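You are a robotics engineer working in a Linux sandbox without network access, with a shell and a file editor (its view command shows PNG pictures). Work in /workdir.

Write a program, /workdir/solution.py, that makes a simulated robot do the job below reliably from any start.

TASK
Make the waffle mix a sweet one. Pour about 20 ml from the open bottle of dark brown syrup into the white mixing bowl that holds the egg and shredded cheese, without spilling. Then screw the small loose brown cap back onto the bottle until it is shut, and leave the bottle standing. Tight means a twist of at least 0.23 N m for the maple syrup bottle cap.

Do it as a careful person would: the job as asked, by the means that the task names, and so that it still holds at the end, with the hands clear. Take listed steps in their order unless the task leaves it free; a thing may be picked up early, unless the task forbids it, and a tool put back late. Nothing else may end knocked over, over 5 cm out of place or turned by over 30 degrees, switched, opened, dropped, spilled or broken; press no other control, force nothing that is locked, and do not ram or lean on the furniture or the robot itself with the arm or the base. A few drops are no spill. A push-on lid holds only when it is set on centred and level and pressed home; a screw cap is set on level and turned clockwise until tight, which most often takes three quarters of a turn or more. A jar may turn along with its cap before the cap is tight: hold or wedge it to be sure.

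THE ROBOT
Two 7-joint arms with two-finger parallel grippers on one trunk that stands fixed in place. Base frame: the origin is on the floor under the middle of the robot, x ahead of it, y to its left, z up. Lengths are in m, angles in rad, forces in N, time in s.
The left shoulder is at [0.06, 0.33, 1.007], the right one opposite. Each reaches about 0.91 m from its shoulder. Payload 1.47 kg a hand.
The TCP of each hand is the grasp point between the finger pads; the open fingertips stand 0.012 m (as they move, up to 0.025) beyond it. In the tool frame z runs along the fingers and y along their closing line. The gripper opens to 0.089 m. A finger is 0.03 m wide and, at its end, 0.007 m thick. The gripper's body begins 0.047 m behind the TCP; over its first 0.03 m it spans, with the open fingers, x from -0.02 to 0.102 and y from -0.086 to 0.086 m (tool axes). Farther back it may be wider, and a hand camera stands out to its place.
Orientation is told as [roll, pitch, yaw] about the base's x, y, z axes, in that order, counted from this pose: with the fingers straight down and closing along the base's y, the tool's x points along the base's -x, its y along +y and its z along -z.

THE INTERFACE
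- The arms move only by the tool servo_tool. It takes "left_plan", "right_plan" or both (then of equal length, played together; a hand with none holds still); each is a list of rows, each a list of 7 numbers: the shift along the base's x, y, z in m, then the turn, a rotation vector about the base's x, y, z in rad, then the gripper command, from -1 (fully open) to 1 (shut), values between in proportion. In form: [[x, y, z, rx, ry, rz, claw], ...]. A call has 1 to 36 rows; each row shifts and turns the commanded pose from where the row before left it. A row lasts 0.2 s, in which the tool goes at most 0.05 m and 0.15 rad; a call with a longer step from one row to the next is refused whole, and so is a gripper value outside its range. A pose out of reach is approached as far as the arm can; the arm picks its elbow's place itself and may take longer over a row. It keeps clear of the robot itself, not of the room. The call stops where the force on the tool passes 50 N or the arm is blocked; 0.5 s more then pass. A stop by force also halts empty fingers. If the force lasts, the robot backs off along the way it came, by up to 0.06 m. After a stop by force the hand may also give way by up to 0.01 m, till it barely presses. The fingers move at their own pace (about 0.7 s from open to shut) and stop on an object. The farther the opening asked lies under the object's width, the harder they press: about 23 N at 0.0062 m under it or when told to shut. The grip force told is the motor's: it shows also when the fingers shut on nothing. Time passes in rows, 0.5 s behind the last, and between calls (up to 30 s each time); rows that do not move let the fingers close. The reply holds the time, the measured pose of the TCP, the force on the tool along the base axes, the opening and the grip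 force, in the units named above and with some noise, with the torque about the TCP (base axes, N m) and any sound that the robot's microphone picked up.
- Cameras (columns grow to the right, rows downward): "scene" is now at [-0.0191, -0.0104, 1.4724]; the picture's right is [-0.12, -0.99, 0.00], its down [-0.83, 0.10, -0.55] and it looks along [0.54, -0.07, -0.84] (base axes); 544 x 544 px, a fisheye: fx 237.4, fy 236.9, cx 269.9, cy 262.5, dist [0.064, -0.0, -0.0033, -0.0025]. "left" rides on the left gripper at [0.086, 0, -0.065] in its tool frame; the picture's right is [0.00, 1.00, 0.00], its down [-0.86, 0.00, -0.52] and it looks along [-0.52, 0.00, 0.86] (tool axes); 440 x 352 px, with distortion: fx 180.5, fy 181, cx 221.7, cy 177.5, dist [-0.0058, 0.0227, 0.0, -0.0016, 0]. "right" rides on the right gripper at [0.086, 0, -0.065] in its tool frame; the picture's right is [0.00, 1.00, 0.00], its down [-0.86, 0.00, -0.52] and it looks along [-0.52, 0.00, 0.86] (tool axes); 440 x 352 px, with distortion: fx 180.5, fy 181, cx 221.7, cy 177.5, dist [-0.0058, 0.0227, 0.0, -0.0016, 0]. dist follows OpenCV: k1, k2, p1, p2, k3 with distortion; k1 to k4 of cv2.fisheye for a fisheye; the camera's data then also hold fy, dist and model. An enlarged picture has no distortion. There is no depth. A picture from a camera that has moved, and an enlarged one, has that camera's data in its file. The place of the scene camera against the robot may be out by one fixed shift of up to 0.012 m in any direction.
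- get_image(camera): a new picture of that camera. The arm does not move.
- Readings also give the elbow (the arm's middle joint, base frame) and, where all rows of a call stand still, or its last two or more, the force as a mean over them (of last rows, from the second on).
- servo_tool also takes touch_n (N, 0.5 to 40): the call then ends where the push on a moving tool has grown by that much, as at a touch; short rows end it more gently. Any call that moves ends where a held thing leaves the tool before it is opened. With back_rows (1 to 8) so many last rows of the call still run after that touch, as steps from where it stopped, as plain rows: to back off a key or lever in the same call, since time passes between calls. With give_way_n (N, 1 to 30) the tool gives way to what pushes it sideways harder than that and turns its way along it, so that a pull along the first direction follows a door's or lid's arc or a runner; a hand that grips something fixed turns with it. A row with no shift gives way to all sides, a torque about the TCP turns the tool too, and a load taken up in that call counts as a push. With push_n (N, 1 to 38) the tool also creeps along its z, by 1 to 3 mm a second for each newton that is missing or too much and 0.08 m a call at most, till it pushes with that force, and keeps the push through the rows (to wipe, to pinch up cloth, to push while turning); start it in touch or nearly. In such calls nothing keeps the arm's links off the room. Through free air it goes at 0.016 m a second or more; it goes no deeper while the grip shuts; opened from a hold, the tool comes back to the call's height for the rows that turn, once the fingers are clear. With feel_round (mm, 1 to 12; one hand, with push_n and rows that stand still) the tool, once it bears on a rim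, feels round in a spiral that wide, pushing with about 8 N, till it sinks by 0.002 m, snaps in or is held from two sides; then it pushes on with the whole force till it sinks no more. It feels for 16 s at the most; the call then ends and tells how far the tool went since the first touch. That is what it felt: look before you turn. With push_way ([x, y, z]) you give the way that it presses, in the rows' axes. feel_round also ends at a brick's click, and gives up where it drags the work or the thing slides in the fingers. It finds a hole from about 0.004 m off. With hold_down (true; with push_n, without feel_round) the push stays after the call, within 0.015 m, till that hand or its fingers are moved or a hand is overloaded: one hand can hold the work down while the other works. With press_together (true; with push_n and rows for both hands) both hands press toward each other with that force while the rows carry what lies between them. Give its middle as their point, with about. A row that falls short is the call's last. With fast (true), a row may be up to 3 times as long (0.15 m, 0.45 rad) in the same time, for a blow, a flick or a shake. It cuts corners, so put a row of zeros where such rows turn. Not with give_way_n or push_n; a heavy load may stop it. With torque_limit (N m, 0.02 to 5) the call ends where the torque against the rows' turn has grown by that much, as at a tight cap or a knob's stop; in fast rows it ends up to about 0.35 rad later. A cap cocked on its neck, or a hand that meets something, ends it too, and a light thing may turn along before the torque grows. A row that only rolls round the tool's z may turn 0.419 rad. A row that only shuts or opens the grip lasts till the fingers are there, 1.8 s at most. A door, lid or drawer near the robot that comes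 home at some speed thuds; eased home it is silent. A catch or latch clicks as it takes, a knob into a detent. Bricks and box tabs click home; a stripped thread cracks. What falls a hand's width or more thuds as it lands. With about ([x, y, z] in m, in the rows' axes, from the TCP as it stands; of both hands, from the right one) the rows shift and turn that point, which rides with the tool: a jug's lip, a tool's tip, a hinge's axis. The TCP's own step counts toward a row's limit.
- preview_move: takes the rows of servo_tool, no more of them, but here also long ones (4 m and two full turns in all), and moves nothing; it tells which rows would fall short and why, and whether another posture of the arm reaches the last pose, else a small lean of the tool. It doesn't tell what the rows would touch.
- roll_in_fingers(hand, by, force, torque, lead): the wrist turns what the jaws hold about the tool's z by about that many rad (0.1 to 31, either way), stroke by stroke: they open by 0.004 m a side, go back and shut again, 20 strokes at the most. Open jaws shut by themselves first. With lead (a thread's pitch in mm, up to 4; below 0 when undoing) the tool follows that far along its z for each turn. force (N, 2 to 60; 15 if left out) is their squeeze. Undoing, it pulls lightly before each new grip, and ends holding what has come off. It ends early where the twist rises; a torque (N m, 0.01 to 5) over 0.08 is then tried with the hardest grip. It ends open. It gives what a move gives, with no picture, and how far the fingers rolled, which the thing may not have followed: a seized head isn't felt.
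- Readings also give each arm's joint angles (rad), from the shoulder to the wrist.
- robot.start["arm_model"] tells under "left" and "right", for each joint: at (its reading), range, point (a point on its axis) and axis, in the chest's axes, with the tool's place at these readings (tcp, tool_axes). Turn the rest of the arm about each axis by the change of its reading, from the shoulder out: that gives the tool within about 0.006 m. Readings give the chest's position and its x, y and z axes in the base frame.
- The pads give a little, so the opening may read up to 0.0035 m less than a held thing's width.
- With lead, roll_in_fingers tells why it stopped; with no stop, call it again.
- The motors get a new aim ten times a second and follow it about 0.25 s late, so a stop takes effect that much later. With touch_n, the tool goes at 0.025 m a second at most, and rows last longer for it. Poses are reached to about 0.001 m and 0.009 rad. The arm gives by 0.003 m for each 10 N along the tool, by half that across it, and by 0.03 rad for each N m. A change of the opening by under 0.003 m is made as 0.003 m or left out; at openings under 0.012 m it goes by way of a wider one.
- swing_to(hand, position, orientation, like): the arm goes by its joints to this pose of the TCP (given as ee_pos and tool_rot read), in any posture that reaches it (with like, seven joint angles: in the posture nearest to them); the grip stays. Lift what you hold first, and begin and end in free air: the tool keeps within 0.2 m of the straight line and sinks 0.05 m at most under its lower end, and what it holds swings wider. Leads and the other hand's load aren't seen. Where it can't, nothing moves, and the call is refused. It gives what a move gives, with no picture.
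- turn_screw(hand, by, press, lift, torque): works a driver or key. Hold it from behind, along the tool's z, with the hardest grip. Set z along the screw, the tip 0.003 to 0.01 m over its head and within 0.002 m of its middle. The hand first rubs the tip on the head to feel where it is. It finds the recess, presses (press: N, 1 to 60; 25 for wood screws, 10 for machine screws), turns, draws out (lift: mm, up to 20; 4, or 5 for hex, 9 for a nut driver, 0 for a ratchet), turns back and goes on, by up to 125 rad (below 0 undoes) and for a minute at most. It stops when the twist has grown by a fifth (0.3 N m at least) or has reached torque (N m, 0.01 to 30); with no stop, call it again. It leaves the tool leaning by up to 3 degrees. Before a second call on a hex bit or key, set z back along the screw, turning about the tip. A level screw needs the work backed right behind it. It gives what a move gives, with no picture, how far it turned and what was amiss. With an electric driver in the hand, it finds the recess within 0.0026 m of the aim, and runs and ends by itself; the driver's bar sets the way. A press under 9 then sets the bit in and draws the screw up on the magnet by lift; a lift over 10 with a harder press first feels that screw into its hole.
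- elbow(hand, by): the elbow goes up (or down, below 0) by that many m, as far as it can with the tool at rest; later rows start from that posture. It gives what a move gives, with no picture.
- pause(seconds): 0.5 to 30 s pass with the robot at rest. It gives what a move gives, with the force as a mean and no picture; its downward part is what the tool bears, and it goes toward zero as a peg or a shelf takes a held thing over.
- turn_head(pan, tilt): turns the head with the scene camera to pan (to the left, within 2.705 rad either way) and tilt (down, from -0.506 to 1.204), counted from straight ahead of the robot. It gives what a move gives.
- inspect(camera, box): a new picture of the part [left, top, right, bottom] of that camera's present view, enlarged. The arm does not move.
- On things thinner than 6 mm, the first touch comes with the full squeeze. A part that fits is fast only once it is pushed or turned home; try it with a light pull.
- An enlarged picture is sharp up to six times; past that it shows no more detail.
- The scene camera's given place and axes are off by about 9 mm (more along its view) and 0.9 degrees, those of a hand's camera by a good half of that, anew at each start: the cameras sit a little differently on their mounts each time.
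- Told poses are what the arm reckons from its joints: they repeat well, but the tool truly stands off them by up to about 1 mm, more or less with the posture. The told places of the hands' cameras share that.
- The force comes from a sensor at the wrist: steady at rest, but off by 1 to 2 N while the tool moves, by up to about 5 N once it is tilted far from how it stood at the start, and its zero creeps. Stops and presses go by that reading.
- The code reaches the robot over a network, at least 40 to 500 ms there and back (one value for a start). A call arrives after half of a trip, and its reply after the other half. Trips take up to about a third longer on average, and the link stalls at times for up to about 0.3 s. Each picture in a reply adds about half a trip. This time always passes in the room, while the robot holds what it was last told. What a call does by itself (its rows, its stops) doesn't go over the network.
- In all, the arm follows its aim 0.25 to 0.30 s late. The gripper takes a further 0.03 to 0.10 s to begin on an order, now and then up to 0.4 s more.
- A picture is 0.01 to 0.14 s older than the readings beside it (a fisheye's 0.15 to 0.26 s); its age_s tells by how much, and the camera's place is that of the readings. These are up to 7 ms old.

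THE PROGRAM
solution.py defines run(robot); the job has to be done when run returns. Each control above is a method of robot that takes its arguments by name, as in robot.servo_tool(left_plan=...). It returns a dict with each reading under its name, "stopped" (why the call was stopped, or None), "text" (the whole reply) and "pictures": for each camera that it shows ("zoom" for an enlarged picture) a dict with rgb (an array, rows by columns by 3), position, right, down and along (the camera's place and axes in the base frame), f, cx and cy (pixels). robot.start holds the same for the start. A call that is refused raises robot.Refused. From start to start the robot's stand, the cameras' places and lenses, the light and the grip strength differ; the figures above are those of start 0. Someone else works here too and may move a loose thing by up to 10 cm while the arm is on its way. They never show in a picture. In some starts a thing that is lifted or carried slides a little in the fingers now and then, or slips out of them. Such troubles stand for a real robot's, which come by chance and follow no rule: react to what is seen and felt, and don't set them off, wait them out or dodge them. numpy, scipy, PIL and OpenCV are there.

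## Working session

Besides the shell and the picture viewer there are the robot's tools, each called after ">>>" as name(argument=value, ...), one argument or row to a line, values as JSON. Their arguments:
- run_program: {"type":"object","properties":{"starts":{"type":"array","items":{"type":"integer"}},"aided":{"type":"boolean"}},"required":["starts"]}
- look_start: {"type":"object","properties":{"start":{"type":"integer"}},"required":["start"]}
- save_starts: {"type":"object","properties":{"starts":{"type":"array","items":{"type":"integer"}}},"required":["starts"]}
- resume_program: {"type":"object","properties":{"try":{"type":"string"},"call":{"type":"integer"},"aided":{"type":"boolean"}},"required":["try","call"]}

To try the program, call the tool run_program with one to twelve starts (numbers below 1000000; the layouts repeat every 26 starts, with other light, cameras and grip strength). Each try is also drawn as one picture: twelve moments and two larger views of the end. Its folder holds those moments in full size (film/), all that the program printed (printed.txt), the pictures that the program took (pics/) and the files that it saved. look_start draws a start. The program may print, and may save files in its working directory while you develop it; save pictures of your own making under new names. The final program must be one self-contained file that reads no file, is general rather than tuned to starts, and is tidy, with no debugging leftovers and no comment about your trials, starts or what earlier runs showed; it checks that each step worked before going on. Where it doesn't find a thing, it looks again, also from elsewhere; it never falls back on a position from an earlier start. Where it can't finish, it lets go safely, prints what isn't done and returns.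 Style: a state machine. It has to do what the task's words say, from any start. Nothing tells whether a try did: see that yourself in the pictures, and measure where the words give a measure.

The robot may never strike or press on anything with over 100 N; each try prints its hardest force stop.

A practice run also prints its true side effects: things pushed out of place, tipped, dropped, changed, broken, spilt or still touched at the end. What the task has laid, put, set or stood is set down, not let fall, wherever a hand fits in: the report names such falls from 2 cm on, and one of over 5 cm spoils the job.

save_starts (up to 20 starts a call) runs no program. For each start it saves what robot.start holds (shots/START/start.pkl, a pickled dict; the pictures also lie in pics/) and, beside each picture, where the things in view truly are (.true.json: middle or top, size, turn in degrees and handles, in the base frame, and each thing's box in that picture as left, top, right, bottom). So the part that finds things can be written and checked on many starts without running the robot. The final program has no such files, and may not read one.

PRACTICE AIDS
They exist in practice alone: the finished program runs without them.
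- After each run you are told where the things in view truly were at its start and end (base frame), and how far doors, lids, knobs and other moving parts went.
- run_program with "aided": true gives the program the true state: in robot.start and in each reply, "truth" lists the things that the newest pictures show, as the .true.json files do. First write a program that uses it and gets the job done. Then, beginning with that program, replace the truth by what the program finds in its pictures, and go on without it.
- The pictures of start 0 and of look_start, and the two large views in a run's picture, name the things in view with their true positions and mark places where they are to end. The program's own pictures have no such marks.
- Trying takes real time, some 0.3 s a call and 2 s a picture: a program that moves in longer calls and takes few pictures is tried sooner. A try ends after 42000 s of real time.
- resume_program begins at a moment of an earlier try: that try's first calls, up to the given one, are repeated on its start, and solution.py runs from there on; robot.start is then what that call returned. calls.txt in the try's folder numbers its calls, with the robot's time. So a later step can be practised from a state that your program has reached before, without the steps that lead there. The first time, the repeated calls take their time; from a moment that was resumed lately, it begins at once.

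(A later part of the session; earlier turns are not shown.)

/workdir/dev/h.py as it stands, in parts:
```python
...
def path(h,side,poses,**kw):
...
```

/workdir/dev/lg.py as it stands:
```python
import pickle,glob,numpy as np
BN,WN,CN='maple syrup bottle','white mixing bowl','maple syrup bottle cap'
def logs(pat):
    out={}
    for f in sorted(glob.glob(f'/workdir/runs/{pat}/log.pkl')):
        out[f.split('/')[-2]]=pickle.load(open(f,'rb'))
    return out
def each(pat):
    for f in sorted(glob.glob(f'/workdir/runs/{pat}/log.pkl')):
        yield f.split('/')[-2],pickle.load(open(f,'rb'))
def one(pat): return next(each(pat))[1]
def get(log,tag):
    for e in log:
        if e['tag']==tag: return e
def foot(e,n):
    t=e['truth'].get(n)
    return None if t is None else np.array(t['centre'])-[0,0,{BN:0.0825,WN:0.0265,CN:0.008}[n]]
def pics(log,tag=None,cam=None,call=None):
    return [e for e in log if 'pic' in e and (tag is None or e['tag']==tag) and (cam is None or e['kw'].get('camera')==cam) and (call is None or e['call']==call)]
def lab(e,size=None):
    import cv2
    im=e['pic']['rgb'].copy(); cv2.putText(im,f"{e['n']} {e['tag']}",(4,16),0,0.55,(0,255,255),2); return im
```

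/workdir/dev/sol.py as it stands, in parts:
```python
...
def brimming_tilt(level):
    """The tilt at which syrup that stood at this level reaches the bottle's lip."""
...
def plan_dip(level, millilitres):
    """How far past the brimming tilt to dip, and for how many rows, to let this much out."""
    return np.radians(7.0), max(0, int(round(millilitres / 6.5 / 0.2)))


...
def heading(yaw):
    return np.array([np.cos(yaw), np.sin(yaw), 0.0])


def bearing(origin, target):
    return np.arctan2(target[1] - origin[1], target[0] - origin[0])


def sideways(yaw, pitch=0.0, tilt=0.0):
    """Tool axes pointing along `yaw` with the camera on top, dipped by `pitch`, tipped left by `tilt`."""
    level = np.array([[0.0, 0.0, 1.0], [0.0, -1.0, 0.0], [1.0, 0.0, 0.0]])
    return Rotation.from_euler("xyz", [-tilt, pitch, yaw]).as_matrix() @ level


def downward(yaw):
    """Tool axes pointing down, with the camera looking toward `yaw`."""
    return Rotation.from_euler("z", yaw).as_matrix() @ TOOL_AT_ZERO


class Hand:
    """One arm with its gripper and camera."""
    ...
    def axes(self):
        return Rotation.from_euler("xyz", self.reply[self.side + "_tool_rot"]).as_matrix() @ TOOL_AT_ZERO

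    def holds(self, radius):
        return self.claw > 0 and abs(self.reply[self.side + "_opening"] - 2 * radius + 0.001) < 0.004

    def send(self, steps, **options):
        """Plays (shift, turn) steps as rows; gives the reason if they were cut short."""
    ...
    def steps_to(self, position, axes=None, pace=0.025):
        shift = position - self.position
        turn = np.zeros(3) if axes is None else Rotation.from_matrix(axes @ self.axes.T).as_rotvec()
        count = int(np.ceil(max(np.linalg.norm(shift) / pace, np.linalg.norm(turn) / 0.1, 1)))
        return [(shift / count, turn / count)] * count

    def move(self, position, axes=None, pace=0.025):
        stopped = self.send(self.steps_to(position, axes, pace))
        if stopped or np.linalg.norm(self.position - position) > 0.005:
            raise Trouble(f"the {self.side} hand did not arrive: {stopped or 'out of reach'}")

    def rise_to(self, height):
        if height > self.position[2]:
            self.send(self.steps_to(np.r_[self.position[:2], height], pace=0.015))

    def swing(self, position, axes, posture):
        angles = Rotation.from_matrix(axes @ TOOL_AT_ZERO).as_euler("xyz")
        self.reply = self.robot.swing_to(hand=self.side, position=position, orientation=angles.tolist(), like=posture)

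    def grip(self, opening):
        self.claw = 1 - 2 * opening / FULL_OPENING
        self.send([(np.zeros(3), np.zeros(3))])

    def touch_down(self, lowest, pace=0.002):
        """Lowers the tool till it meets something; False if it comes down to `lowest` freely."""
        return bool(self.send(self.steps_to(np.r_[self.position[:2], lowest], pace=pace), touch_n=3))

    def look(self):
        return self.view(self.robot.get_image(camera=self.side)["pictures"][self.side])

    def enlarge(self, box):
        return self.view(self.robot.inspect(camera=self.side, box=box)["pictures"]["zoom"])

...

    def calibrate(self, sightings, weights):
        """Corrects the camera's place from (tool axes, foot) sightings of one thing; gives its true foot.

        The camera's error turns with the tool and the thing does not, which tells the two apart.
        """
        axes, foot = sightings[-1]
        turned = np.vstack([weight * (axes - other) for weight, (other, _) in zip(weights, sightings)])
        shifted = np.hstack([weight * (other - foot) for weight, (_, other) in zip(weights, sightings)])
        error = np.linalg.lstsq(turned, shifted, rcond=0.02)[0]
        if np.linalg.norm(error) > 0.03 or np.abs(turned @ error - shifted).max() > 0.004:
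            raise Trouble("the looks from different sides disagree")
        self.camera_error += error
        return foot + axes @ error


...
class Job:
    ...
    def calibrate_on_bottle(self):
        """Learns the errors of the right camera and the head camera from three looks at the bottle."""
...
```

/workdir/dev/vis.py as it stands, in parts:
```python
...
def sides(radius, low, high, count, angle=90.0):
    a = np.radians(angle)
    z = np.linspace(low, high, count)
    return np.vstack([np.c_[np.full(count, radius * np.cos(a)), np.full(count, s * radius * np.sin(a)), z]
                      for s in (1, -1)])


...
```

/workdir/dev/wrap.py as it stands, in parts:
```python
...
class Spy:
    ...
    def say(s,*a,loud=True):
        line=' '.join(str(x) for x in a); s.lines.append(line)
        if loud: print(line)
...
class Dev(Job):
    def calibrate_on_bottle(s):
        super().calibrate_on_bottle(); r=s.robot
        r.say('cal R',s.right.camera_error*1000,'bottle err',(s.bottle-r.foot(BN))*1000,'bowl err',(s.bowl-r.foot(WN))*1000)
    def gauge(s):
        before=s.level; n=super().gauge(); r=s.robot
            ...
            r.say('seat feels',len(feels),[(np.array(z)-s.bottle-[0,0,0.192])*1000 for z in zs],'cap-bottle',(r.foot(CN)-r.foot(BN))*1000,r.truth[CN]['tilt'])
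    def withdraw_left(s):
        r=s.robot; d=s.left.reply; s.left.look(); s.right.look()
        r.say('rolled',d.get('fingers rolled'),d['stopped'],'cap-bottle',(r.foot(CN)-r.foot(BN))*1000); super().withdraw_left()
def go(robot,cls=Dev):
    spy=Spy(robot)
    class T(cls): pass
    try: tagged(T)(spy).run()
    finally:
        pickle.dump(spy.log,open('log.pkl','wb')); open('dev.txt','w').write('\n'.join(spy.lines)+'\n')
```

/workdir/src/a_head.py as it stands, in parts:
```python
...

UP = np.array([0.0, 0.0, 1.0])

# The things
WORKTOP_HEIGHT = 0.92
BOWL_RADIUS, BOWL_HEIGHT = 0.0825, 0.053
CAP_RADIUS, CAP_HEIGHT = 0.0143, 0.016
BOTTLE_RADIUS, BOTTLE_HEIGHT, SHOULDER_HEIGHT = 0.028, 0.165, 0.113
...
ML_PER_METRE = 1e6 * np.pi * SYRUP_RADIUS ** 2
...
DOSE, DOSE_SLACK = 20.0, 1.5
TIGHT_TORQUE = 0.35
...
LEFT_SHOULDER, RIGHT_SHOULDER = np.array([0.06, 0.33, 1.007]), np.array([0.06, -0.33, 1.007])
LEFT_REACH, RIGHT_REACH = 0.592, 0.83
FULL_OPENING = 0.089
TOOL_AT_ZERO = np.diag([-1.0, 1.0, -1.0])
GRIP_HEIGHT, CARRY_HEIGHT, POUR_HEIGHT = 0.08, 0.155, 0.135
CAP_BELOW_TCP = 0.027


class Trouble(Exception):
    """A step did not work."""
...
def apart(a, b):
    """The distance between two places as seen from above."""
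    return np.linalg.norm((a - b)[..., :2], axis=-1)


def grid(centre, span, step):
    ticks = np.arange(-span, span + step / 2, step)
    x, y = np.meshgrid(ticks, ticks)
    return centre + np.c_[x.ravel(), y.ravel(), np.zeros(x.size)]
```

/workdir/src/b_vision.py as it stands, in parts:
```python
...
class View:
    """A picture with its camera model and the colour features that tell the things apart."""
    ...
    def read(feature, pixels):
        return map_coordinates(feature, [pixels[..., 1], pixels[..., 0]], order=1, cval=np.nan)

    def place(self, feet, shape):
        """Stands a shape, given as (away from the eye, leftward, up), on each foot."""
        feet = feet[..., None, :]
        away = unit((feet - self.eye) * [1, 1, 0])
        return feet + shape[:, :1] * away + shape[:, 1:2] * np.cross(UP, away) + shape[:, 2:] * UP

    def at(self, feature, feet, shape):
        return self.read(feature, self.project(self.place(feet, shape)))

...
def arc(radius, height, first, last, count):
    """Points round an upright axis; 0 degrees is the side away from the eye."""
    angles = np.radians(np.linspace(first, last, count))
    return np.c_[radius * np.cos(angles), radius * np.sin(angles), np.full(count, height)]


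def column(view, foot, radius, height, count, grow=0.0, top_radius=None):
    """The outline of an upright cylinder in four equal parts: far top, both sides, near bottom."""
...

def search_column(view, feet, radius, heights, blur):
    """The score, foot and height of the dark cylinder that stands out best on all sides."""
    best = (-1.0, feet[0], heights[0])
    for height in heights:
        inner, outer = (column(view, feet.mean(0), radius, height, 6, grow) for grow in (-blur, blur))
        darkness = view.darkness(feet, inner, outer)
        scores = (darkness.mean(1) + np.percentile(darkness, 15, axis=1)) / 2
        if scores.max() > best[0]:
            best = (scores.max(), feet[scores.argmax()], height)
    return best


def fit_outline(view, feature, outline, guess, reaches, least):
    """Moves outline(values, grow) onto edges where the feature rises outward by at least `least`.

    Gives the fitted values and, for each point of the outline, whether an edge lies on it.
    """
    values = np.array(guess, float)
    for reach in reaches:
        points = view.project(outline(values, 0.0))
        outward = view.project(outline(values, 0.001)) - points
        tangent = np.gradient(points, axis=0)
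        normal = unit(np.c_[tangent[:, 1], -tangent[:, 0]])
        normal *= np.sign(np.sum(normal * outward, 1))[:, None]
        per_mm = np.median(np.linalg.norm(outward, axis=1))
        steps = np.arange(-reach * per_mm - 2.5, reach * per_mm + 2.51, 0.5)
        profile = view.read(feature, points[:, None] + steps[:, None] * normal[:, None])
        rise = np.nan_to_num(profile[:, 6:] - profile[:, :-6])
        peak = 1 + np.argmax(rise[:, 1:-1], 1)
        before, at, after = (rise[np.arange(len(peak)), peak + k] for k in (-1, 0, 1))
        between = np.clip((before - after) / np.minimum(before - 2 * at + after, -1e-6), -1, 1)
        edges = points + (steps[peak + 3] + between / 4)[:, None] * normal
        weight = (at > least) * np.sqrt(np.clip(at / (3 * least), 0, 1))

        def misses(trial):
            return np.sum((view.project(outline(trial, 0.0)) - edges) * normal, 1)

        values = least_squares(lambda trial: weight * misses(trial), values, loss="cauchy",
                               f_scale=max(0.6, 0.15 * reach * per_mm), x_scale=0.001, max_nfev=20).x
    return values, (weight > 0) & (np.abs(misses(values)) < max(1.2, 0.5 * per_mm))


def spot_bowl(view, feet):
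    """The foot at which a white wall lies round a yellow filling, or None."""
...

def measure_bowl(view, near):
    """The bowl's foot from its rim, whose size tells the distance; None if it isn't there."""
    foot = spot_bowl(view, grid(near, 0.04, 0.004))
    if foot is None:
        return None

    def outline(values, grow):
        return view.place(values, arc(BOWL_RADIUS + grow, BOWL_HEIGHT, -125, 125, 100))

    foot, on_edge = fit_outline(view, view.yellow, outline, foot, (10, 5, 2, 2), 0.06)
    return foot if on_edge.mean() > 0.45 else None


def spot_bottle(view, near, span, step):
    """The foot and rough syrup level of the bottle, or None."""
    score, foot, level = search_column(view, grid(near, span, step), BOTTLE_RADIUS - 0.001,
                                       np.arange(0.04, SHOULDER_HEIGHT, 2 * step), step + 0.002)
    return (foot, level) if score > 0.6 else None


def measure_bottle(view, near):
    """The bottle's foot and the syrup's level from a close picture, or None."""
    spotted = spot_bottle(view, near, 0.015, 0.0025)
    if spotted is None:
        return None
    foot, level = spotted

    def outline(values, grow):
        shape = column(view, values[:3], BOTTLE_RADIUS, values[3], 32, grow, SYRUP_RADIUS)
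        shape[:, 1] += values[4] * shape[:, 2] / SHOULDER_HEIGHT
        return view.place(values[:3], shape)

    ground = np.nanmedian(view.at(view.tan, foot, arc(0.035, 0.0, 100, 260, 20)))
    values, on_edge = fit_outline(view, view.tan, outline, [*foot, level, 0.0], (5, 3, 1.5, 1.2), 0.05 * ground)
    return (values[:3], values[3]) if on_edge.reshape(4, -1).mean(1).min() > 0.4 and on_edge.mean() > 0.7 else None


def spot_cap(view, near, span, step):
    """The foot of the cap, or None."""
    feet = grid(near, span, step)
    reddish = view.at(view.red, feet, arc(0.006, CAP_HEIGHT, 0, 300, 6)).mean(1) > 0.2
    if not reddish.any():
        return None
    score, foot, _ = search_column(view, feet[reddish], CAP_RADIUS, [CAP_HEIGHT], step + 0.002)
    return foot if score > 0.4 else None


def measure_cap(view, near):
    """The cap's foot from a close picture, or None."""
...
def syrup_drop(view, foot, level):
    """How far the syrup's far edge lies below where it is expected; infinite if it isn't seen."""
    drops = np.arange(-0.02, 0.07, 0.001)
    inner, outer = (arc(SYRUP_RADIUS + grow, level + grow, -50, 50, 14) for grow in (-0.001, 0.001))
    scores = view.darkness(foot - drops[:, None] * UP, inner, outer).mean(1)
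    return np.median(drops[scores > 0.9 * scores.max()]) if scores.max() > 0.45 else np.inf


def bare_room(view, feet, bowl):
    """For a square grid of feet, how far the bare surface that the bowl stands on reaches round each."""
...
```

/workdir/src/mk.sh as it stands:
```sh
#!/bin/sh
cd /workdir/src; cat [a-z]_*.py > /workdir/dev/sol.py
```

```bash
cd /workdir/src; python - <<'EOF'
s=open('a_head.py').read()
s=s.replace('''TOOL_AT_ZERO = np.diag([-1.0, 1.0, -1.0])
''','''TOOL_AT_ZERO = np.diag([-1.0, 1.0, -1.0])
REST = {  # position, orientation and posture at which an arm leaves the head a free view
    "left": ([0.42, 0.36, 1.2], [0.0, 0.0, -np.pi / 2], [0.0, -0.2, 0.0, 1.3, 0.0, 1.5, 1.6]),
    "right": ([0.5, -0.3, 1.17], [0.0, np.pi / 2, np.pi - 0.2], [0.3, -0.5, 0.0, 2.5, -2.5, 0.7, 2.6]),
}
''')
s=s.replace('''UP = np.array([0.0, 0.0, 1.0])
''','''UP = np.array([0.0, 0.0, 1.0])
STILL = np.zeros(3)
''')
s=s.replace('''def grid(centre, span, step):
''','''def grid(centre, span, step):
    """A level square of places round the centre."""
''')
s+='''def disc(centre, radius, step):
    square = grid(centre, radius, step)
    return square[apart(square, centre) <= radius]


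'''
open('a_head.py','w').write(s)

s=open('b_vision.py').read()
old=s[s.index("def search_column"):s.index("def fit_outline")]
new='''def search_column(view, feet, radius, heights, blur):
    """The score, foot and height of the dark cylinder that stands out best on all sides.

    Reflections cut a glass cylinder into bands, so the taller of two good matches is taken.
    """
    matches = []
    for height in heights:
        inner, outer = (column(view, feet.mean(0), radius, height, 6, grow) for grow in (-blur, blur))
        darkness = view.darkness(feet, inner, outer)
        scores = (darkness.mean(1) + np.percentile(darkness, 15, axis=1)) / 2
        matches.append((scores.max(), feet[scores.argmax()], height))
    return max(matches, key=lambda match: match[0] + 2 * match[2])


'''
s=s.replace(old,new)
old=s[s.index("def measure_bowl"):s.index("def measure_bottle")]
new='''def measure_bowl(view, near):
    """The bowl's foot from its rim, whose size tells the distance; None if it isn't there."""
    foot = spot_bowl(view, disc(near, 0.04, 0.004))
    if foot is None:
        return None

    def outline(values, grow):
        return view.place(values, arc(BOWL_RADIUS + grow, BOWL_HEIGHT, -125, 125, 100))

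    foot, on_edge = fit_outline(view, view.yellow, outline, foot, (10, 5, 2, 2), 0.06)
    return foot if on_edge.mean() > 0.45 else None


def bowl_stands_at(view, foot):
    """Whether the far side of the bowl shows its white wall where it should."""
    wall = view.at(view.yellow, foot, arc(BOWL_RADIUS - 0.012, BOWL_HEIGHT - 0.008, -60, 60, 24))
    beyond = view.at(view.yellow, foot, arc(BOWL_RADIUS + 0.015, BOWL_HEIGHT, -60, 60, 24))
    shown = np.isfinite(wall + beyond)
    return shown.sum() > 5 and np.mean((beyond - wall)[shown] > 0.15) > 0.5


def spot_bottle(view, near, span, step):
    """The foot and rough syrup level of the bottle, or None."""
    score, foot, level = search_column(view, disc(near, span, step), BOTTLE_RADIUS - 0.001,
                                       np.arange(0.045, SHOULDER_HEIGHT, 2 * step), max(step, 0.004))
    return (foot, level) if score > 0.52 else None


'''
s=s.replace(old,new)
s=s.replace("spot_bottle(view, near, 0.015, 0.0025)","spot_bottle(view, near, 0.02, 0.0025)")
s=s.replace("    feet = grid(near, span, step)\n    reddish","    feet = disc(near, span, step)\n    reddish")
s=s.replace("[CAP_HEIGHT], step + 0.002)\n    return foot if score > 0.4 else None","[CAP_HEIGHT], step + 0.0015)\n    return foot if score > 0.45 else None")
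open('b_vision.py','w').write(s)

s=open('d_hand.py').read()
s=s.replace('''def downward(yaw):
    """Tool axes pointing down, with the camera looking toward `yaw`."""
    return Rotation.from_euler("z", yaw).as_matrix() @ TOOL_AT_ZERO
''','''def oriented(angles):
    """Tool axes for the robot's roll, pitch and yaw."""
    return Rotation.from_euler("xyz", angles).as_matrix() @ TOOL_AT_ZERO


def downward(yaw):
    """Tool axes pointing down, with the camera looking toward `yaw`."""
    return oriented([0.0, 0.0, yaw])
''')
s=s.replace('''        return Rotation.from_euler("xyz", self.reply[self.side + "_tool_rot"]).as_matrix() @ TOOL_AT_ZERO
''','''        return oriented(self.reply[self.side + "_tool_rot"])

    @property
    def lift_force(self):
        return self.reply[self.side + "_force"][2]
''')
old=s[s.index("    def swing"):s.index("    def grip")]
new='''    def swing_to_rest(self):
        position, orientation, posture = REST[self.side]
        self.reply = self.robot.swing_to(hand=self.side, position=position, orientation=orientation, like=posture)

    def move_to_rest(self):
        position, orientation, _ = REST[self.side]
        self.move(np.array(position), oriented(orientation), pace=0.04)

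'''
s=s.replace(old,new)
s=s.replace("self.send([(np.zeros(3), np.zeros(3))])","self.send([(STILL, STILL)])")
s=s.replace("turn = np.zeros(3) if axes is None","turn = STILL if axes is None")
old=s[s.index("    def calibrate"):]
new='''    def calibrate(self, sightings):
        """Corrects the camera's place from (foot, tool axes) sightings of one thing; gives its true foot.

        The camera's error turns with the tool and the thing does not, which tells the two apart.
        """
        feet, axes = map(np.array, zip(*sightings))
        turned, shifted = np.diff(axes, axis=0).reshape(-1, 3), -np.diff(feet, axis=0).ravel()
        error = np.linalg.lstsq(turned, shifted, rcond=0.05)[0]
        if np.linalg.norm(error) > 0.03 or np.abs(turned @ error - shifted).max() > 0.004:
            raise Trouble("the looks from different sides disagree")
        self.camera_error = self.camera_error + error
        return feet[-1] + axes[-1] @ error


'''
s=s.replace(old,new)
open('d_hand.py','w').write(s)
EOF
cat > e_job.py <<'EOF'
# ---------------------------------------------------------------- the job


class State(Enum):
    CLEAR_VIEW = auto()
    SURVEY = auto()
    CALIBRATE = auto()
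    GAUGE = auto()
    POUR = auto()
    FETCH_CAP = auto()
    CHOOSE_STAND = auto()
    BRING_BOTTLE = auto()
    HOLD_BOTTLE = auto()
    SEAT_CAP = auto()
    TIGHTEN = auto()
    RETURN_BOTTLE = auto()
    RECOVER = auto()
    FINISH = auto()


class Job:
    """The state machine: each state is the method of its name and gives the next state."""

    MOST_VISITS = 12

    def __init__(self, robot):
        self.robot = robot
        self.left, self.right = Hand(robot, "left"), Hand(robot, "right")
        self.head_error = None
        self.bowl = self.bottle = self.cap = None
        self.home = self.stand = None
        self.full_level = self.level = None
        self.gauged = self.carrying = self.on_stand = self.seated = self.tight = False

    @property
    def poured(self):
        return 0.0 if self.level is None else (self.full_level - self.level) * ML_PER_METRE

    def run(self):
        state, visits = State.CLEAR_VIEW, Counter()
        while state is not None:
            visits[state] += 1
            if visits[state] > self.MOST_VISITS:
                state = State.FINISH
            try:
                state = getattr(self, state.name.lower())()
            except (Trouble, self.robot.Refused) as trouble:
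                print(f"{state.name}: {trouble}")
                state = None if state is State.FINISH else State.RECOVER
        self.report()

    def open_step(self):
        """The first step that is still to be done."""
        if self.head_error is None:
            return State.CALIBRATE
        if self.tight:
            return State.RETURN_BOTTLE if self.on_stand else State.FINISH
        if self.seated:
            return State.HOLD_BOTTLE
        if not self.left.holds(CAP_RADIUS):
            return State.RETURN_BOTTLE if self.on_stand else State.GAUGE
        if self.stand is None:
            return State.CHOOSE_STAND
        return State.HOLD_BOTTLE if self.on_stand else State.BRING_BOTTLE

    # ---- states

    def clear_view(self):
        self.left.swing_to_rest()
        self.right.swing_to_rest()
        return State.SURVEY

    def survey(self):
        """Finds the bowl and the bottle with the head camera, turning the head if need be."""
        for pan in (0.0, 0.5, -0.5):
            self.robot.turn_head(pan=pan, tilt=0.62)
            view = self.find_bowl(0.7 * heading(pan) + WORKTOP_HEIGHT * UP, 0.45)
            spotted = view and spot_bottle(view, self.bowl, 0.3, 0.005)
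            if spotted:
                self.bottle = spotted[0]
                return self.open_step()
        raise Trouble("the bowl and the bottle are not to be seen")

    def calibrate(self):
        """Learns the right camera's error from the bottle, and then the head camera's from the bowl."""
        self.approach_bottle()
        sightings = []
        for swivel, pitch in ((0.0, 0.4), (0.0, 0.0), (0.8, 0.0)):
            self.sight_bottle(swivel, pitch)
            sightings.append((self.bottle, self.right.axes))
        self.bottle = self.right.calibrate(sightings)
        bowl = self.find_bowl(self.bowl, 0.13) and measure_bowl(self.right.look(), np.r_[self.bowl[:2], self.bottle[2]])
        if bowl is None:
            raise Trouble("the bowl is not to be seen")
        bowl[2] = self.bottle[2]
        self.head_error, self.bowl = bowl - self.bowl, bowl
        return State.GAUGE

    def gauge(self):
        """Reads the syrup's level in the standing bottle, and so how much has been poured."""
        self.level = self.sight_bottle()
        self.full_level = self.full_level or self.level
        self.home = self.bottle
        return State.POUR if self.poured < DOSE - DOSE_SLACK else State.FETCH_CAP

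    def pour(self):
        """Tips the bottle over the bowl just long enough for a little less than is missing."""
        right = self.right
        self.lift_bottle()
        yaw = self.bottle_yaw(self.bottle)
        if self.find_bowl(self.bowl, 0.13) is None:
            raise Trouble("the bowl is not to be seen")
        beside_bowl = np.r_[self.bowl[:2], self.bottle[2] + POUR_HEIGHT] - 0.095 * heading(yaw + np.pi / 2)
        margin = np.radians(6)
        right.move(beside_bowl, sideways(yaw, tilt=brimming_tilt(self.level) - margin), pace=0.015)
        if not right.holds(BOTTLE_RADIUS):
            raise Trouble("the bottle has shifted in the fingers")
        if not bowl_stands_at(right.look(), np.r_[self.bowl[:2], self.bottle[2]]):
            raise Trouble("the bowl is not under the bottle's mouth")
        dip, rows = plan_dip(self.level, self.aim())
        turn = -heading(yaw) * (margin + dip) / 3
        right.send([(STILL, turn)] * 3 + [(STILL, STILL)] * rows + [(STILL, -turn)] * 3)
        right.move(beside_bowl + 0.01 * UP, sideways(yaw, tilt=np.radians(60)))
        self.robot.pause(seconds=3)
        self.set_bottle_down(self.bottle)
        return State.GAUGE

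    def aim(self):
        missing = DOSE - self.poured
        return 0.85 * missing

    def fetch_cap(self):
        """Takes the cap from above, centred on the tool's axis."""
        left = self.left
        view = self.find_bowl(self.bowl, 0.13)
        self.cap = view and spot_cap(view, self.bowl, 0.3, 0.003)
        if self.cap is None:
            raise Trouble("the cap is not to be seen")
        yaw = np.clip(bearing(self.cap, self.bowl), -2.3, -0.8)
        left.grip(0.052)
        self.sight_cap(yaw, 0.13)
        sightings = []
        for swivel in (0.9 if yaw < -1.2 else -0.9, 0.0):
            self.sight_cap(yaw + swivel, 0.085)
            sightings.append((self.cap, left.axes))
        self.cap = left.calibrate(sightings)
        left.move(self.cap + 0.05 * UP, downward(yaw))
        if not left.touch_down(self.cap[2] - 0.005):
            raise Trouble("there is no surface beside the cap")
        left.move(np.r_[self.cap[:2], left.position[2] + 0.0045], downward(yaw))
        left.grip(0.0)
        left.move(left.position + 0.06 * UP, pace=0.015)
        self.check_cap()
        self.stand = None
        return State.CHOOSE_STAND

    def choose_stand(self):
        """Looks for a bare place on the board where both hands can work on the bottle."""
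        lookout = LEFT_SHOULDER + (LEFT_REACH - 0.02) * heading(bearing(LEFT_SHOULDER, self.cap))
        lookout = np.r_[lookout[0], lookout[1] + 0.03, self.home[2] + 0.185]
        self.left.move(lookout, downward(-np.pi / 2))
        self.find_bowl(self.bowl, 0.13)
        feet = grid(np.r_[lookout[:2], self.cap[2]], 0.2, 0.002)
        room = bare_room(self.left.look(), feet, self.bowl)
        usable = ((apart(feet, LEFT_SHOULDER) < LEFT_REACH) & (apart(feet, RIGHT_SHOULDER) < RIGHT_REACH)
                  & (apart(feet, self.bowl) > BOWL_RADIUS + 0.065) & (room > BOTTLE_RADIUS))
        if not usable.any():
            raise Trouble("there is no room to stand the bottle within reach of both hands")
        best = np.argmax(np.where(usable, np.minimum(room, 0.055) - 0.05 * apart(feet, LEFT_SHOULDER), -1))
        self.stand = np.r_[feet[best, :2], self.home[2]]
        self.wait_with_cap()
        self.check_cap()
        return State.BRING_BOTTLE

    def bring_bottle(self):
        self.sight_bottle()
        self.home = self.bottle
        self.lift_bottle()
        self.set_bottle_down(self.stand)
        return State.HOLD_BOTTLE

    def hold_bottle(self):
        """Takes a fresh grip on the standing bottle, so that it is upright and can't turn."""
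        self.sight_bottle()
        self.grip_bottle()
        return State.TIGHTEN if self.seated else State.SEAT_CAP

    def seat_cap(self):
        """Feels the height of the mouth beside its middle, then lets the cap down over the neck."""
        left = self.left
        self.check_cap()
        axes = left.axes
        on_mouth = self.bottle + (BOTTLE_HEIGHT + CAP_BELOW_TCP) * UP
        left.move(on_mouth - 0.007 * axes[:, 1] + 0.016 * UP, axes)
        if not left.touch_down(on_mouth[2] - 0.02):
            raise Trouble("the cap does not meet the bottle's mouth")
        on_mouth[2] = left.position[2]
        for nudge in ([0, 0, 0], [0, 0.004, 0], [0, -0.004, 0], [0.004, 0, 0], [-0.004, 0, 0]):
            left.rise_to(on_mouth[2] + 0.004)
            left.move(on_mouth + axes @ nudge + 0.004 * UP, axes)
            left.touch_down(on_mouth[2] - 0.016)
            if left.position[2] > on_mouth[2] - 0.006:
                left.send([(STILL, STILL)] * 5, push_n=8, feel_round=6)
            self.check_cap()
            if left.position[2] < on_mouth[2] - 0.006:
                self.seated = True
                return State.TIGHTEN
        raise Trouble("the cap does not go over the neck")

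    def tighten(self):
        """Screws the cap down till the twist rises."""
        left = self.left
        for _ in range(3):
            left.reply = self.robot.roll_in_fingers(hand="left", by=12, force=15, torque=TIGHT_TORQUE, lead=3)
            left.claw = 1 - 2 * left.reply["left_opening"] / FULL_OPENING
            if "torque asked" in (left.reply["stopped"] or ""):
                self.tight = True
                break
        if not self.tight:
            raise Trouble("the cap does not come tight")
        self.withdraw_left()
        return State.RETURN_BOTTLE

    def return_bottle(self):
        """Stands the bottle back where it was found."""
        if not self.right.holds(BOTTLE_RADIUS):
            self.sight_bottle()
        self.lift_bottle()
        self.set_bottle_down(self.home)
        self.sight_bottle()
        return self.open_step()

    def recover(self):
        """Stands the bottle down if it is held and clears the view for a fresh look."""
        self.withdraw_left()
        self.withdraw_right()
        return State.SURVEY

    def finish(self):
        """Leaves nothing held and takes the hands away."""
        self.withdraw_right()
        if self.left.holds(CAP_RADIUS):
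            self.put_cap_down()
        self.withdraw_left()

    def report(self):
        print(f"Poured {self.poured:.1f} ml." if abs(self.poured - DOSE) < 2 * DOSE_SLACK
              else f"Not done: {self.poured:.1f} ml are poured instead of {DOSE:.0f}.")
        print("The cap is tight." if self.tight else "Not done: the cap is not screwed on.")

    # ---- looking

    def find_bowl(self, near, span):
        """Updates the bowl's place from the head camera; gives an enlarged view round it, or None."""
        shift = STILL if self.head_error is None else self.head_error
        view = View(self.robot.get_image(camera="scene")["pictures"]["scene"], shift)
        spotted = spot_bowl(view, disc(near, span, 0.008))
        if spotted is None:
            return None
        box = view.box(view.place(spotted, arc(0.3, 0.05, 0, 330, 12)), 1.0)
        view = View(self.robot.inspect(camera="scene", box=box)["pictures"]["zoom"], shift)
        foot = measure_bowl(view, spotted)
        if foot is None:
            return None
        self.bowl = foot
        return view

    def bottle_yaw(self, foot):
        """The way in which the right hand comes at a bottle there, with its wrist clear of the bowl."""
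        for yaw in bearing(RIGHT_SHOULDER, foot) + np.arange(-0.3, 0.7, 0.05):
            wrist = foot - np.linspace(0.06, 0.3, 13)[:, None] * heading(yaw)
            if apart(wrist, self.bowl).min() > BOWL_RADIUS + 0.055:
                break
        return yaw

    def look_at_bottle(self, back, height, swivel, pitch):
        """Brings the right camera to this place before the bottle; gives the view and the rough foot."""
        yaw = self.bottle_yaw(self.bottle) + swivel
        axes = sideways(yaw, pitch)
        self.right.move(self.bottle - back * heading(yaw) + height * UP - axes @ CAMERA_ON_TOOL, axes)
        view = self.right.look()
        spotted = spot_bottle(view, self.bottle, 0.13, 0.005)
        if spotted is None:
            raise Trouble("the bottle is not where it was")
        return view, spotted[0]

    def approach_bottle(self):
        """Looks at the bottle from where the fingers are still above it."""
        _, self.bottle = self.look_at_bottle(0.22, 0.3, 0.0, 0.2)

    def sight_bottle(self, swivel=0.0, pitch=0.0):
        """Measures the bottle's foot from close by and gives the syrup's level."""
        if apart(self.right.position, self.bottle) > 0.18:
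            self.approach_bottle()
        for _ in range(3):
            view, foot = self.look_at_bottle(0.125, 0.216, swivel, pitch)
            bounds = np.vstack([arc(BOTTLE_RADIUS, rise, 0, 315, 8) for rise in (0.0, SHOULDER_HEIGHT)])
            measured = measure_bottle(self.right.enlarge(view.box(view.place(foot, bounds), 1.15)), foot)
            expected, self.bottle = self.bottle, foot if measured is None else measured[0]
            if measured and np.linalg.norm(self.bottle - expected) < 0.01:
                return measured[1]
        raise Trouble("the bottle can't be measured")

    def sight_cap(self, yaw, height):
        """Measures the cap's foot from above."""
        for _ in range(3):
            self.left.move(self.cap + height * UP, downward(yaw))
            view = self.left.look()
            foot = spot_cap(view, self.cap, 0.04, 0.002)
            if foot is None:
                break
            bounds = view.place(foot, arc(CAP_RADIUS, CAP_HEIGHT / 2, 0, 315, 8))
            measured = measure_cap(self.left.enlarge(view.box(bounds, 2.4)), foot)
            expected, self.cap = self.cap, foot if measured is None else measured
            if measured is not None and apart(self.cap, expected) < 0.015:
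                return
        raise Trouble("the cap is not where it was")

    # ---- handling

    def check_bottle(self):
        """Makes sure that the bottle is between the right hand's fingers at the usual height."""
        foot = self.right.position + 0.002 * self.right.axes[:, 2] - GRIP_HEIGHT * UP
        if abs(syrup_drop(self.right.look(), foot, self.level)) > 0.009:
            raise Trouble("the bottle is not in its place between the fingers")

    def check_cap(self):
        if not self.left.holds(CAP_RADIUS):
            raise Trouble("the cap is not in the fingers")

    def grip_bottle(self):
        right, yaw = self.right, self.bottle_yaw(self.bottle)
        right.move(self.bottle - 0.002 * heading(yaw) + GRIP_HEIGHT * UP, sideways(yaw), pace=0.015)
        self.check_bottle()
        right.grip(0.0)
        if not right.holds(BOTTLE_RADIUS):
            raise Trouble("the fingers did not close on the bottle")

    def lift_bottle(self):
        if not self.right.holds(BOTTLE_RADIUS):
            self.grip_bottle()
        self.carrying = True
        self.right.move(self.right.position + (CARRY_HEIGHT - GRIP_HEIGHT) * UP, pace=0.015)
        if not self.right.holds(BOTTLE_RADIUS):
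            raise Trouble("the bottle slipped out of the fingers")
        self.check_bottle()

    def set_bottle_down(self, foot):
        """Brings the bottle upright over this place, lowers it till the board bears it and lets go."""
        right, yaw = self.right, self.bottle_yaw(foot)
        if apart(right.position, foot) > 0.015:
            right.move(foot - 0.002 * heading(yaw) + CARRY_HEIGHT * UP, sideways(yaw), pace=0.015)
        self.bottle = foot
        self.on_stand = foot is self.stand or (self.on_stand and foot is not self.home)
        hanging = right.lift_force
        for _ in range(3):
            if not right.touch_down(foot[2] + GRIP_HEIGHT - 0.012, pace=0.004) or right.lift_force > hanging + 0.7:
                break
        right.grip(FULL_OPENING)
        self.carrying = False

    def wait_with_cap(self):
        self.left.move(self.stand + [0.0, 0.13, 0.21], downward(self.bottle_yaw(self.stand) - np.pi / 2))

    def put_cap_down(self):
        left = self.left
        if apart(self.cap, self.bottle) > 0.12:
            left.move(self.cap + 0.085 * UP)
        if left.touch_down(self.cap[2] - 0.02):
            left.grip(0.052)

    def withdraw_left(self):
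        """Takes the left hand up and aside; a cap that it holds stays above the worktop."""
        left = self.left
        if self.seated or not left.holds(CAP_RADIUS):
            left.grip(0.052)
        if self.bottle is not None:
            left.rise_to(self.bottle[2] + BOTTLE_HEIGHT + 0.042)
        if not left.holds(CAP_RADIUS):
            left.move_to_rest()
        elif self.stand is not None:
            self.wait_with_cap()

    def withdraw_right(self):
        """Stands the bottle down if it is carried, lets go and takes the right hand away."""
        right = self.right
        if self.carrying:
            self.set_bottle_down(self.bottle)
        right.grip(FULL_OPENING)
        if self.bottle is not None and apart(right.position, self.bottle) < 0.15:
            right.move(np.r_[(right.position - 0.07 * right.axes[:, 2])[:2], self.bottle[2] + 0.2])
        right.move_to_rest()


def run(robot):
    Job(robot).run()
EOF
sed -i 's/^TOOL_AT_ZERO = .*/&\nCAMERA_ON_TOOL = np.array([0.086, 0.0, -0.065])/' a_head.py
./mk.sh; cd ../dev; python - <<'EOF'
s=open('wrap.py').read()
s=s.replace('''    def calibrate_on_bottle(s):
        super().calibrate_on_bottle(); r=s.robot
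        r.say('cal R',s.right.camera_error*1000,'bottle err',(s.bottle-r.foot(BN))*1000,'bowl err',(s.bowl-r.foot(WN))*1000)
''','''    def calibrate(s):
        n=super().calibrate(); r=s.robot
        r.say('cal R',s.right.camera_error*1000,'bottle err',(s.bottle-r.foot(BN))*1000,'bowl err',(s.bowl-r.foot(WN))*1000); return n
    def approach_bottle(s):
        super().approach_bottle(); v=s.right.look()
        s.right.enlarge(v.box(v.place(s.bottle,np.vstack([arc(BOTTLE_RADIUS, rise, 0, 315, 8) for rise in (0.0, SHOULDER_HEIGHT)])),1.3))
''')
s=s.replace("{BN:0.0825,WN:0.0265,CN:0.008}","{BN:0.082,WN:0.027,CN:0.008}")
s=s.replace('''    def withdraw_left(s):
        r=s.robot; d=s.left.reply; s.left.look(); s.right.look()
        r.say('rolled',d.get('fingers rolled'),d['stopped'],'cap-bottle',(r.foot(CN)-r.foot(BN))*1000); super().withdraw_left()
''','''    def withdraw_left(s):
        r=s.robot; d=s.left.reply
        if 'fingers rolled' in d:
            s.left.look(); s.right.look()
            r.say('rolled',d.get('fingers rolled'),d['stopped'][-22:],'cap-bottle',(r.foot(CN)-r.foot(BN))*1000)
        super().withdraw_left()
''')
open('wrap.py','w').write(s)
s=open('lg.py').read().replace("{BN:0.0825,WN:0.0265,CN:0.008}","{BN:0.082,WN:0.027,CN:0.008}"); open('lg.py','w').write(s)
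EOF
python - <<'EOF'
import sys; sys.path.insert(0,'/workdir/dev')
from sol import *; from lg import *
print(np.abs(oriented(REST['right'][1])-sideways(-0.2)).max())
for k,l in each('013*'):
    for e in l:
        if e['tag']=='tilt':
            v=View(e['pic']); W=foot(e,WN)
            print(k,[bool(bowl_stands_at(v,W+np.array(d))) for d in ([0,0,0],[0.01,0,0],[-0.01,0,0],[0,0.01,0],[0,-0.01,0],[0.03,0,0],[-0.03,0,0],[0,0.03,0],[0,-0.03,0],[0,0.06,0],[0,-0.06,0])])
EOF
```

```text
3.3306690738754696e-16
013_start11 [True, True, True, True, True, False, False, False, False, False, False]
013_start11 [True, True, True, True, True, False, False, False, False, False, False]
013_start11 [True, True, True, True, True, False, False, False, False, False, False]
013_start11 [True, True, True, True, True, False, False, False, False, False, False]
013_start11 [True, True, True, True, True, False, False, False, False, False, False]
013_start12 [True, False, True, True, False, False, True, False, False, False, False]
013_start12 [False, False, True, False, False, False, True, False, False, False, False]
013_start12 [False, False, True, True, False, False, True, False, False, False, False]
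013_start12 [False, False, True, True, False, False, True, False, False, False, False]
013_start12 [False, False, True, True, False, False, True, False, False, False, False]
```

```bash
cd /workdir/src; python - <<'EOF'
s=open('b_vision.py').read()
old=s[s.index("def bowl_stands_at"):s.index("def spot_bottle")]
new='''def bowl_stands_at(view, foot):
    """Whether the far side of the bowl shows its white wall close to where it should."""
    feet = disc(foot, 0.012, 0.004)
    wall = view.at(view.yellow, feet, arc(BOWL_RADIUS - 0.012, BOWL_HEIGHT - 0.008, -60, 60, 24))
    beyond = view.at(view.yellow, feet, arc(BOWL_RADIUS + 0.015, BOWL_HEIGHT, -60, 60, 24))
    shown, white = np.isfinite(wall + beyond).sum(1), (beyond - wall > 0.15).sum(1)
    return np.any(white > np.maximum(5, 0.6 * shown))


'''
s=s.replace(old,new); open('b_vision.py','w').write(s)
EOF
./mk.sh; cd ../dev; python - <<'EOF'
from sol import *; from lg import *
for k,l in each('013*'):
    for e in l:
        if e['tag']=='tilt':
            v=View(e['pic']); W=foot(e,WN)
            print(k,[int(bowl_stands_at(v,W+np.array(d))) for d in ([0,0,0],[0.01,0,0],[-0.01,0,0],[0,0.01,0],[0,-0.01,0],[0.04,0,0],[-0.04,0,0],[0,0.04,0],[0,-0.04,0],[0,0.06,0],[0,-0.06,0],[0.08,0,0],[-0.08,0,0])])
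EOF
```

```text
013_start11 [1, 1, 1, 1, 1, 0, 0, 0, 0, 0, 0, 0, 0]
013_start11 [1, 1, 1, 1, 1, 0, 0, 0, 0, 0, 0, 0, 0]
013_start11 [1, 1, 1, 1, 1, 0, 0, 0, 0, 0, 0, 0, 0]
013_start11 [1, 1, 1, 1, 1, 0, 0, 0, 0, 0, 0, 0, 0]
013_start11 [1, 1, 1, 1, 1, 0, 0, 0, 0, 0, 0, 0, 0]
013_start12 [1, 0, 1, 1, 1, 0, 1, 0, 0, 0, 0, 0, 0]
013_start12 [1, 0, 1, 1, 1, 0, 1, 0, 0, 0, 0, 0, 0]
013_start12 [1, 0, 1, 1, 1, 0, 1, 0, 0, 0, 0, 1, 0]
013_start12 [1, 0, 1, 1, 1, 0, 1, 0, 0, 0, 0, 0, 0]
013_start12 [1, 0, 1, 1, 1, 0, 1, 0, 0, 0, 0, 0, 0]
```

>>> run_program(
  starts=[13,14,15],
  aided=true,
)

```text
start 13: the program ran to its end; ended at 255 s after 222 calls; force stops 0; side effects: none; picture: runs/015_start13/film.png
truly, at the start (base frame, m): maple syrup bottle middle [0.7, -0.13, 1.016], turned -90.0 degrees; white mixing bowl middle [0.665, 0.019, 0.961], turned -90.0 degrees; maple syrup bottle cap middle [0.63, 0.15, 0.942], turned -90.0 degrees
truly, at the end (base frame, m): maple syrup bottle middle [0.7, -0.13, 1.016], turned -90.0 degrees; white mixing bowl middle [0.665, 0.019, 0.961], turned -90.0 degrees; steel fork middle [0.602, -0.203, 0.942], turned 74.0 degrees; steel spoon middle [0.773, -0.199, 0.942], turned 12.0 degrees; maple syrup bottle cap middle [0.63, 0.15, 0.942], turned -90.0 degrees; wooden chopping board middle [0.721, -0.066, 0.924], turned -90.0 degrees; steel frying pan middle [0.711, -0.637, 0.965], turned -78.0 degrees
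truly, parts that move: fourth counter drawer slides from 0 (shut) to 380 (open) mm: 0 at the start, 0 to 0 on the way, 0 at the end; waffle maker lid turns from 0 (shut) to 114 (open) degrees: 114 at the start, 114 to 114 on the way, 114 at the end
CALIBRATE: the bottle is not where it was
CALIBRATE: the bottle is not where it was
CALIBRATE: the bottle is not where it was
CALIBRATE: the bottle is not where it was
CALIBRATE: the bottle is not where it was
CALIBRATE: the bottle is not where it was
CALIBRATE: the bottle is not where it was
CALIBRATE: the bottle is not where it was
CALIBRATE: the bottle is not where it was
CALIBRATE: the bottle is not where it was
CALIBRATE: the bottle is not where it was
CALIBRATE: the bottle is not where it was
Not done: 0.0 ml are poured instead of 20.
Not done: the cap is not screwed on.

start 14: the program ran to its end; ended at 375 s after 291 calls; force stops 0; side effects: none; picture: runs/015_start14/film.png
truly, at the start (base frame, m): maple syrup bottle middle [0.75, -0.13, 1.016], turned -90.0 degrees; white mixing bowl middle [0.715, 0.019, 0.961], turned -90.0 degrees
truly, at the end (base frame, m): maple syrup bottle middle [0.754, -0.127, 1.016], turned -79.0 degrees; white mixing bowl middle [0.715, 0.019, 0.961], turned -90.0 degrees; steel fork middle [0.652, -0.203, 0.942], turned 74.0 degrees; steel spoon middle [0.823, -0.199, 0.942], turned 12.0 degrees; maple syrup bottle cap middle [0.68, 0.15, 0.942], turned -90.0 degrees; wooden chopping board middle [0.771, -0.066, 0.924], turned -90.0 degrees; steel frying pan middle [0.761, -0.637, 0.965], turned -78.0 degrees
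truly, parts that move: fourth counter drawer slides from 0 (shut) to 380 (open) mm: 0 at the start, 0 to 0 on the way, 0 at the end; waffle maker lid turns from 0 (shut) to 114 (open) degrees: 114 at the start, 114 to 114 on the way, 114 at the end; waffle maker switch slides from 0 (shut) to 12 (open) mm: 0 at the start, 0 to 0 on the way, 0 at the end; third counter drawer slides from 0 (shut) to 380 (open) mm: 0 at the start, 0 to 0 on the way, 0 at the end
cal R [-3.6  1.6 -1.4] bottle err [-0.2  0.9  6. ] bowl err [ 0.1 -0.   6. ]
gauge level 70.5 poured 0.0 [0.  0.9 5.6]
POUR: the bottle is not in its place between the fingers
gauge level 70.6 poured -0.1 [0.3 1.8 5.2]
POUR: the bottle is not in its place between the fingers
gauge level 70.6 poured -0.1 [0.2 1.6 5.2]
POUR: the right hand did not arrive: stopped in row 5 (right hand): the held thing left the tool; the commanded pose is now the measured one
gauge level 70.7 poured -0.3 [-0.3  2.   4.8]
gauge level 61.0 poured 20.3 [-0.1  1.   4.9]
FETCH_CAP: the left hand did not arrive: out of reach
gauge level 61.0 poured 20.2 [-0.2  1.3  4.7]
FETCH_CAP: the left hand did not arrive: out of reach
gauge level 61.0 poured 20.2 [-0.2  1.5  4.7]
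FETCH_CAP: the left hand did not arrive: out of reach
gauge level 61.0 poured 20.2 [-0.2  1.4  4.6]
FETCH_CAP: the left hand did not arrive: out of reach
gauge level 61.0 poured 20.2 [-0.2  1.4  4.5]
FETCH_CAP: the left hand did not arrive: out of reach
gauge level 60.9 poured 20.4 [-0.   1.3  4.7]
FETCH_CAP: the left hand did not arrive: out of reach
gauge level 61.1 poured 20.0 [0.  1.  4.4]
FETCH_CAP: the left hand did not arrive: out of reach
gauge level 61.0 poured 20.3 [-0.1  1.4  4.3]
FETCH_CAP: the left hand did not arrive: out of reach
Poured 20.3 ml.
Not done: the cap is not screwed on.

start 15: the program ran to its end; ended at 187 s after 126 calls; force stops 0; side effects: none; picture: runs/015_start15/film.png
truly, at the start (base frame, m): maple syrup bottle middle [0.75, -0.08, 1.016], turned -90.0 degrees; white mixing bowl middle [0.715, 0.069, 0.961], turned -90.0 degrees; steel fork middle [0.652, -0.153, 0.942], turned 74.0 degrees
truly, at the end (base frame, m): maple syrup bottle middle [0.642, 0.212, 1.016], turned -70.0 degrees; white mixing bowl middle [0.715, 0.069, 0.961], turned -90.0 degrees; maple syrup bottle cap middle [0.642, 0.212, 1.094], turned 8.0 degrees; steel fork middle [0.652, -0.153, 0.942], turned 74.0 degrees; steel frying pan middle [0.761, -0.587, 0.965], turned -78.0 degrees; steel spoon middle [0.823, -0.149, 0.942], turned 12.0 degrees
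truly, parts that move: fourth counter drawer slides from 0 (shut) to 380 (open) mm: 0 at the start, 0 to 0 on the way, 0 at the end; waffle maker lid turns from 0 (shut) to 114 (open) degrees: 114 at the start, 114 to 114 on the way, 114 at the end; waffle maker switch slides from 0 (shut) to 12 (open) mm: 0 at the start, 0 to 0 on the way, 0 at the end; third counter drawer slides from 0 (shut) to 380 (open) mm: 0 at the start, 0 to 0 on the way, 0 at the end
cal R [-0.5 -4.  -6.6] bottle err [-0.3 -0.8  6.1] bowl err [ 1.1 -2.8  6.1]
gauge level 91.5 poured 0.0 [-0.3 -1.4  5.7]
gauge level 80.1 poured 24.3 [-0.1 -1.1  6.8]
cal L [ 6.2 -1.  -0. ] cap in tool [-0.7 -0.  25.7]
stand [-75.2 141.4   6.8]
hold err [-0.8 -0.3  7.2]
seat feels 1 [array([-7. , -3. , -7.5]), array([-0.4, -0.5, -7.3]), array([  1.2,   1.8, -17.5])] cap-bottle [  0.   0. 154.] 0
rolled 4.433 o the torque asked for cap-bottle [  0.   1. 151.]
TIGHTEN: the left hand did not arrive: out of reach
RECOVER: the left hand did not arrive: out of reach
RECOVER: the left hand did not arrive: out of reach
RECOVER: the left hand did not arrive: out of reach
RECOVER: the left hand did not arrive: out of reach
RECOVER: the left hand did not arrive: out of reach
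RECOVER: the left hand did not arrive: out of reach
RECOVER: the left hand did not arrive: out of reach
RECOVER: the left hand did not arrive: out of reach
RECOVER: the left hand did not arrive: out of reach
RECOVER: the left hand did not arrive: out of reach
RECOVER: the left hand did not arrive: out of reach
RECOVER: the left hand did not arrive: out of reach
FINISH: the left hand did not arrive: out of reach
Not done: 24.3 ml are poured instead of 20.
The cap is tight.
```

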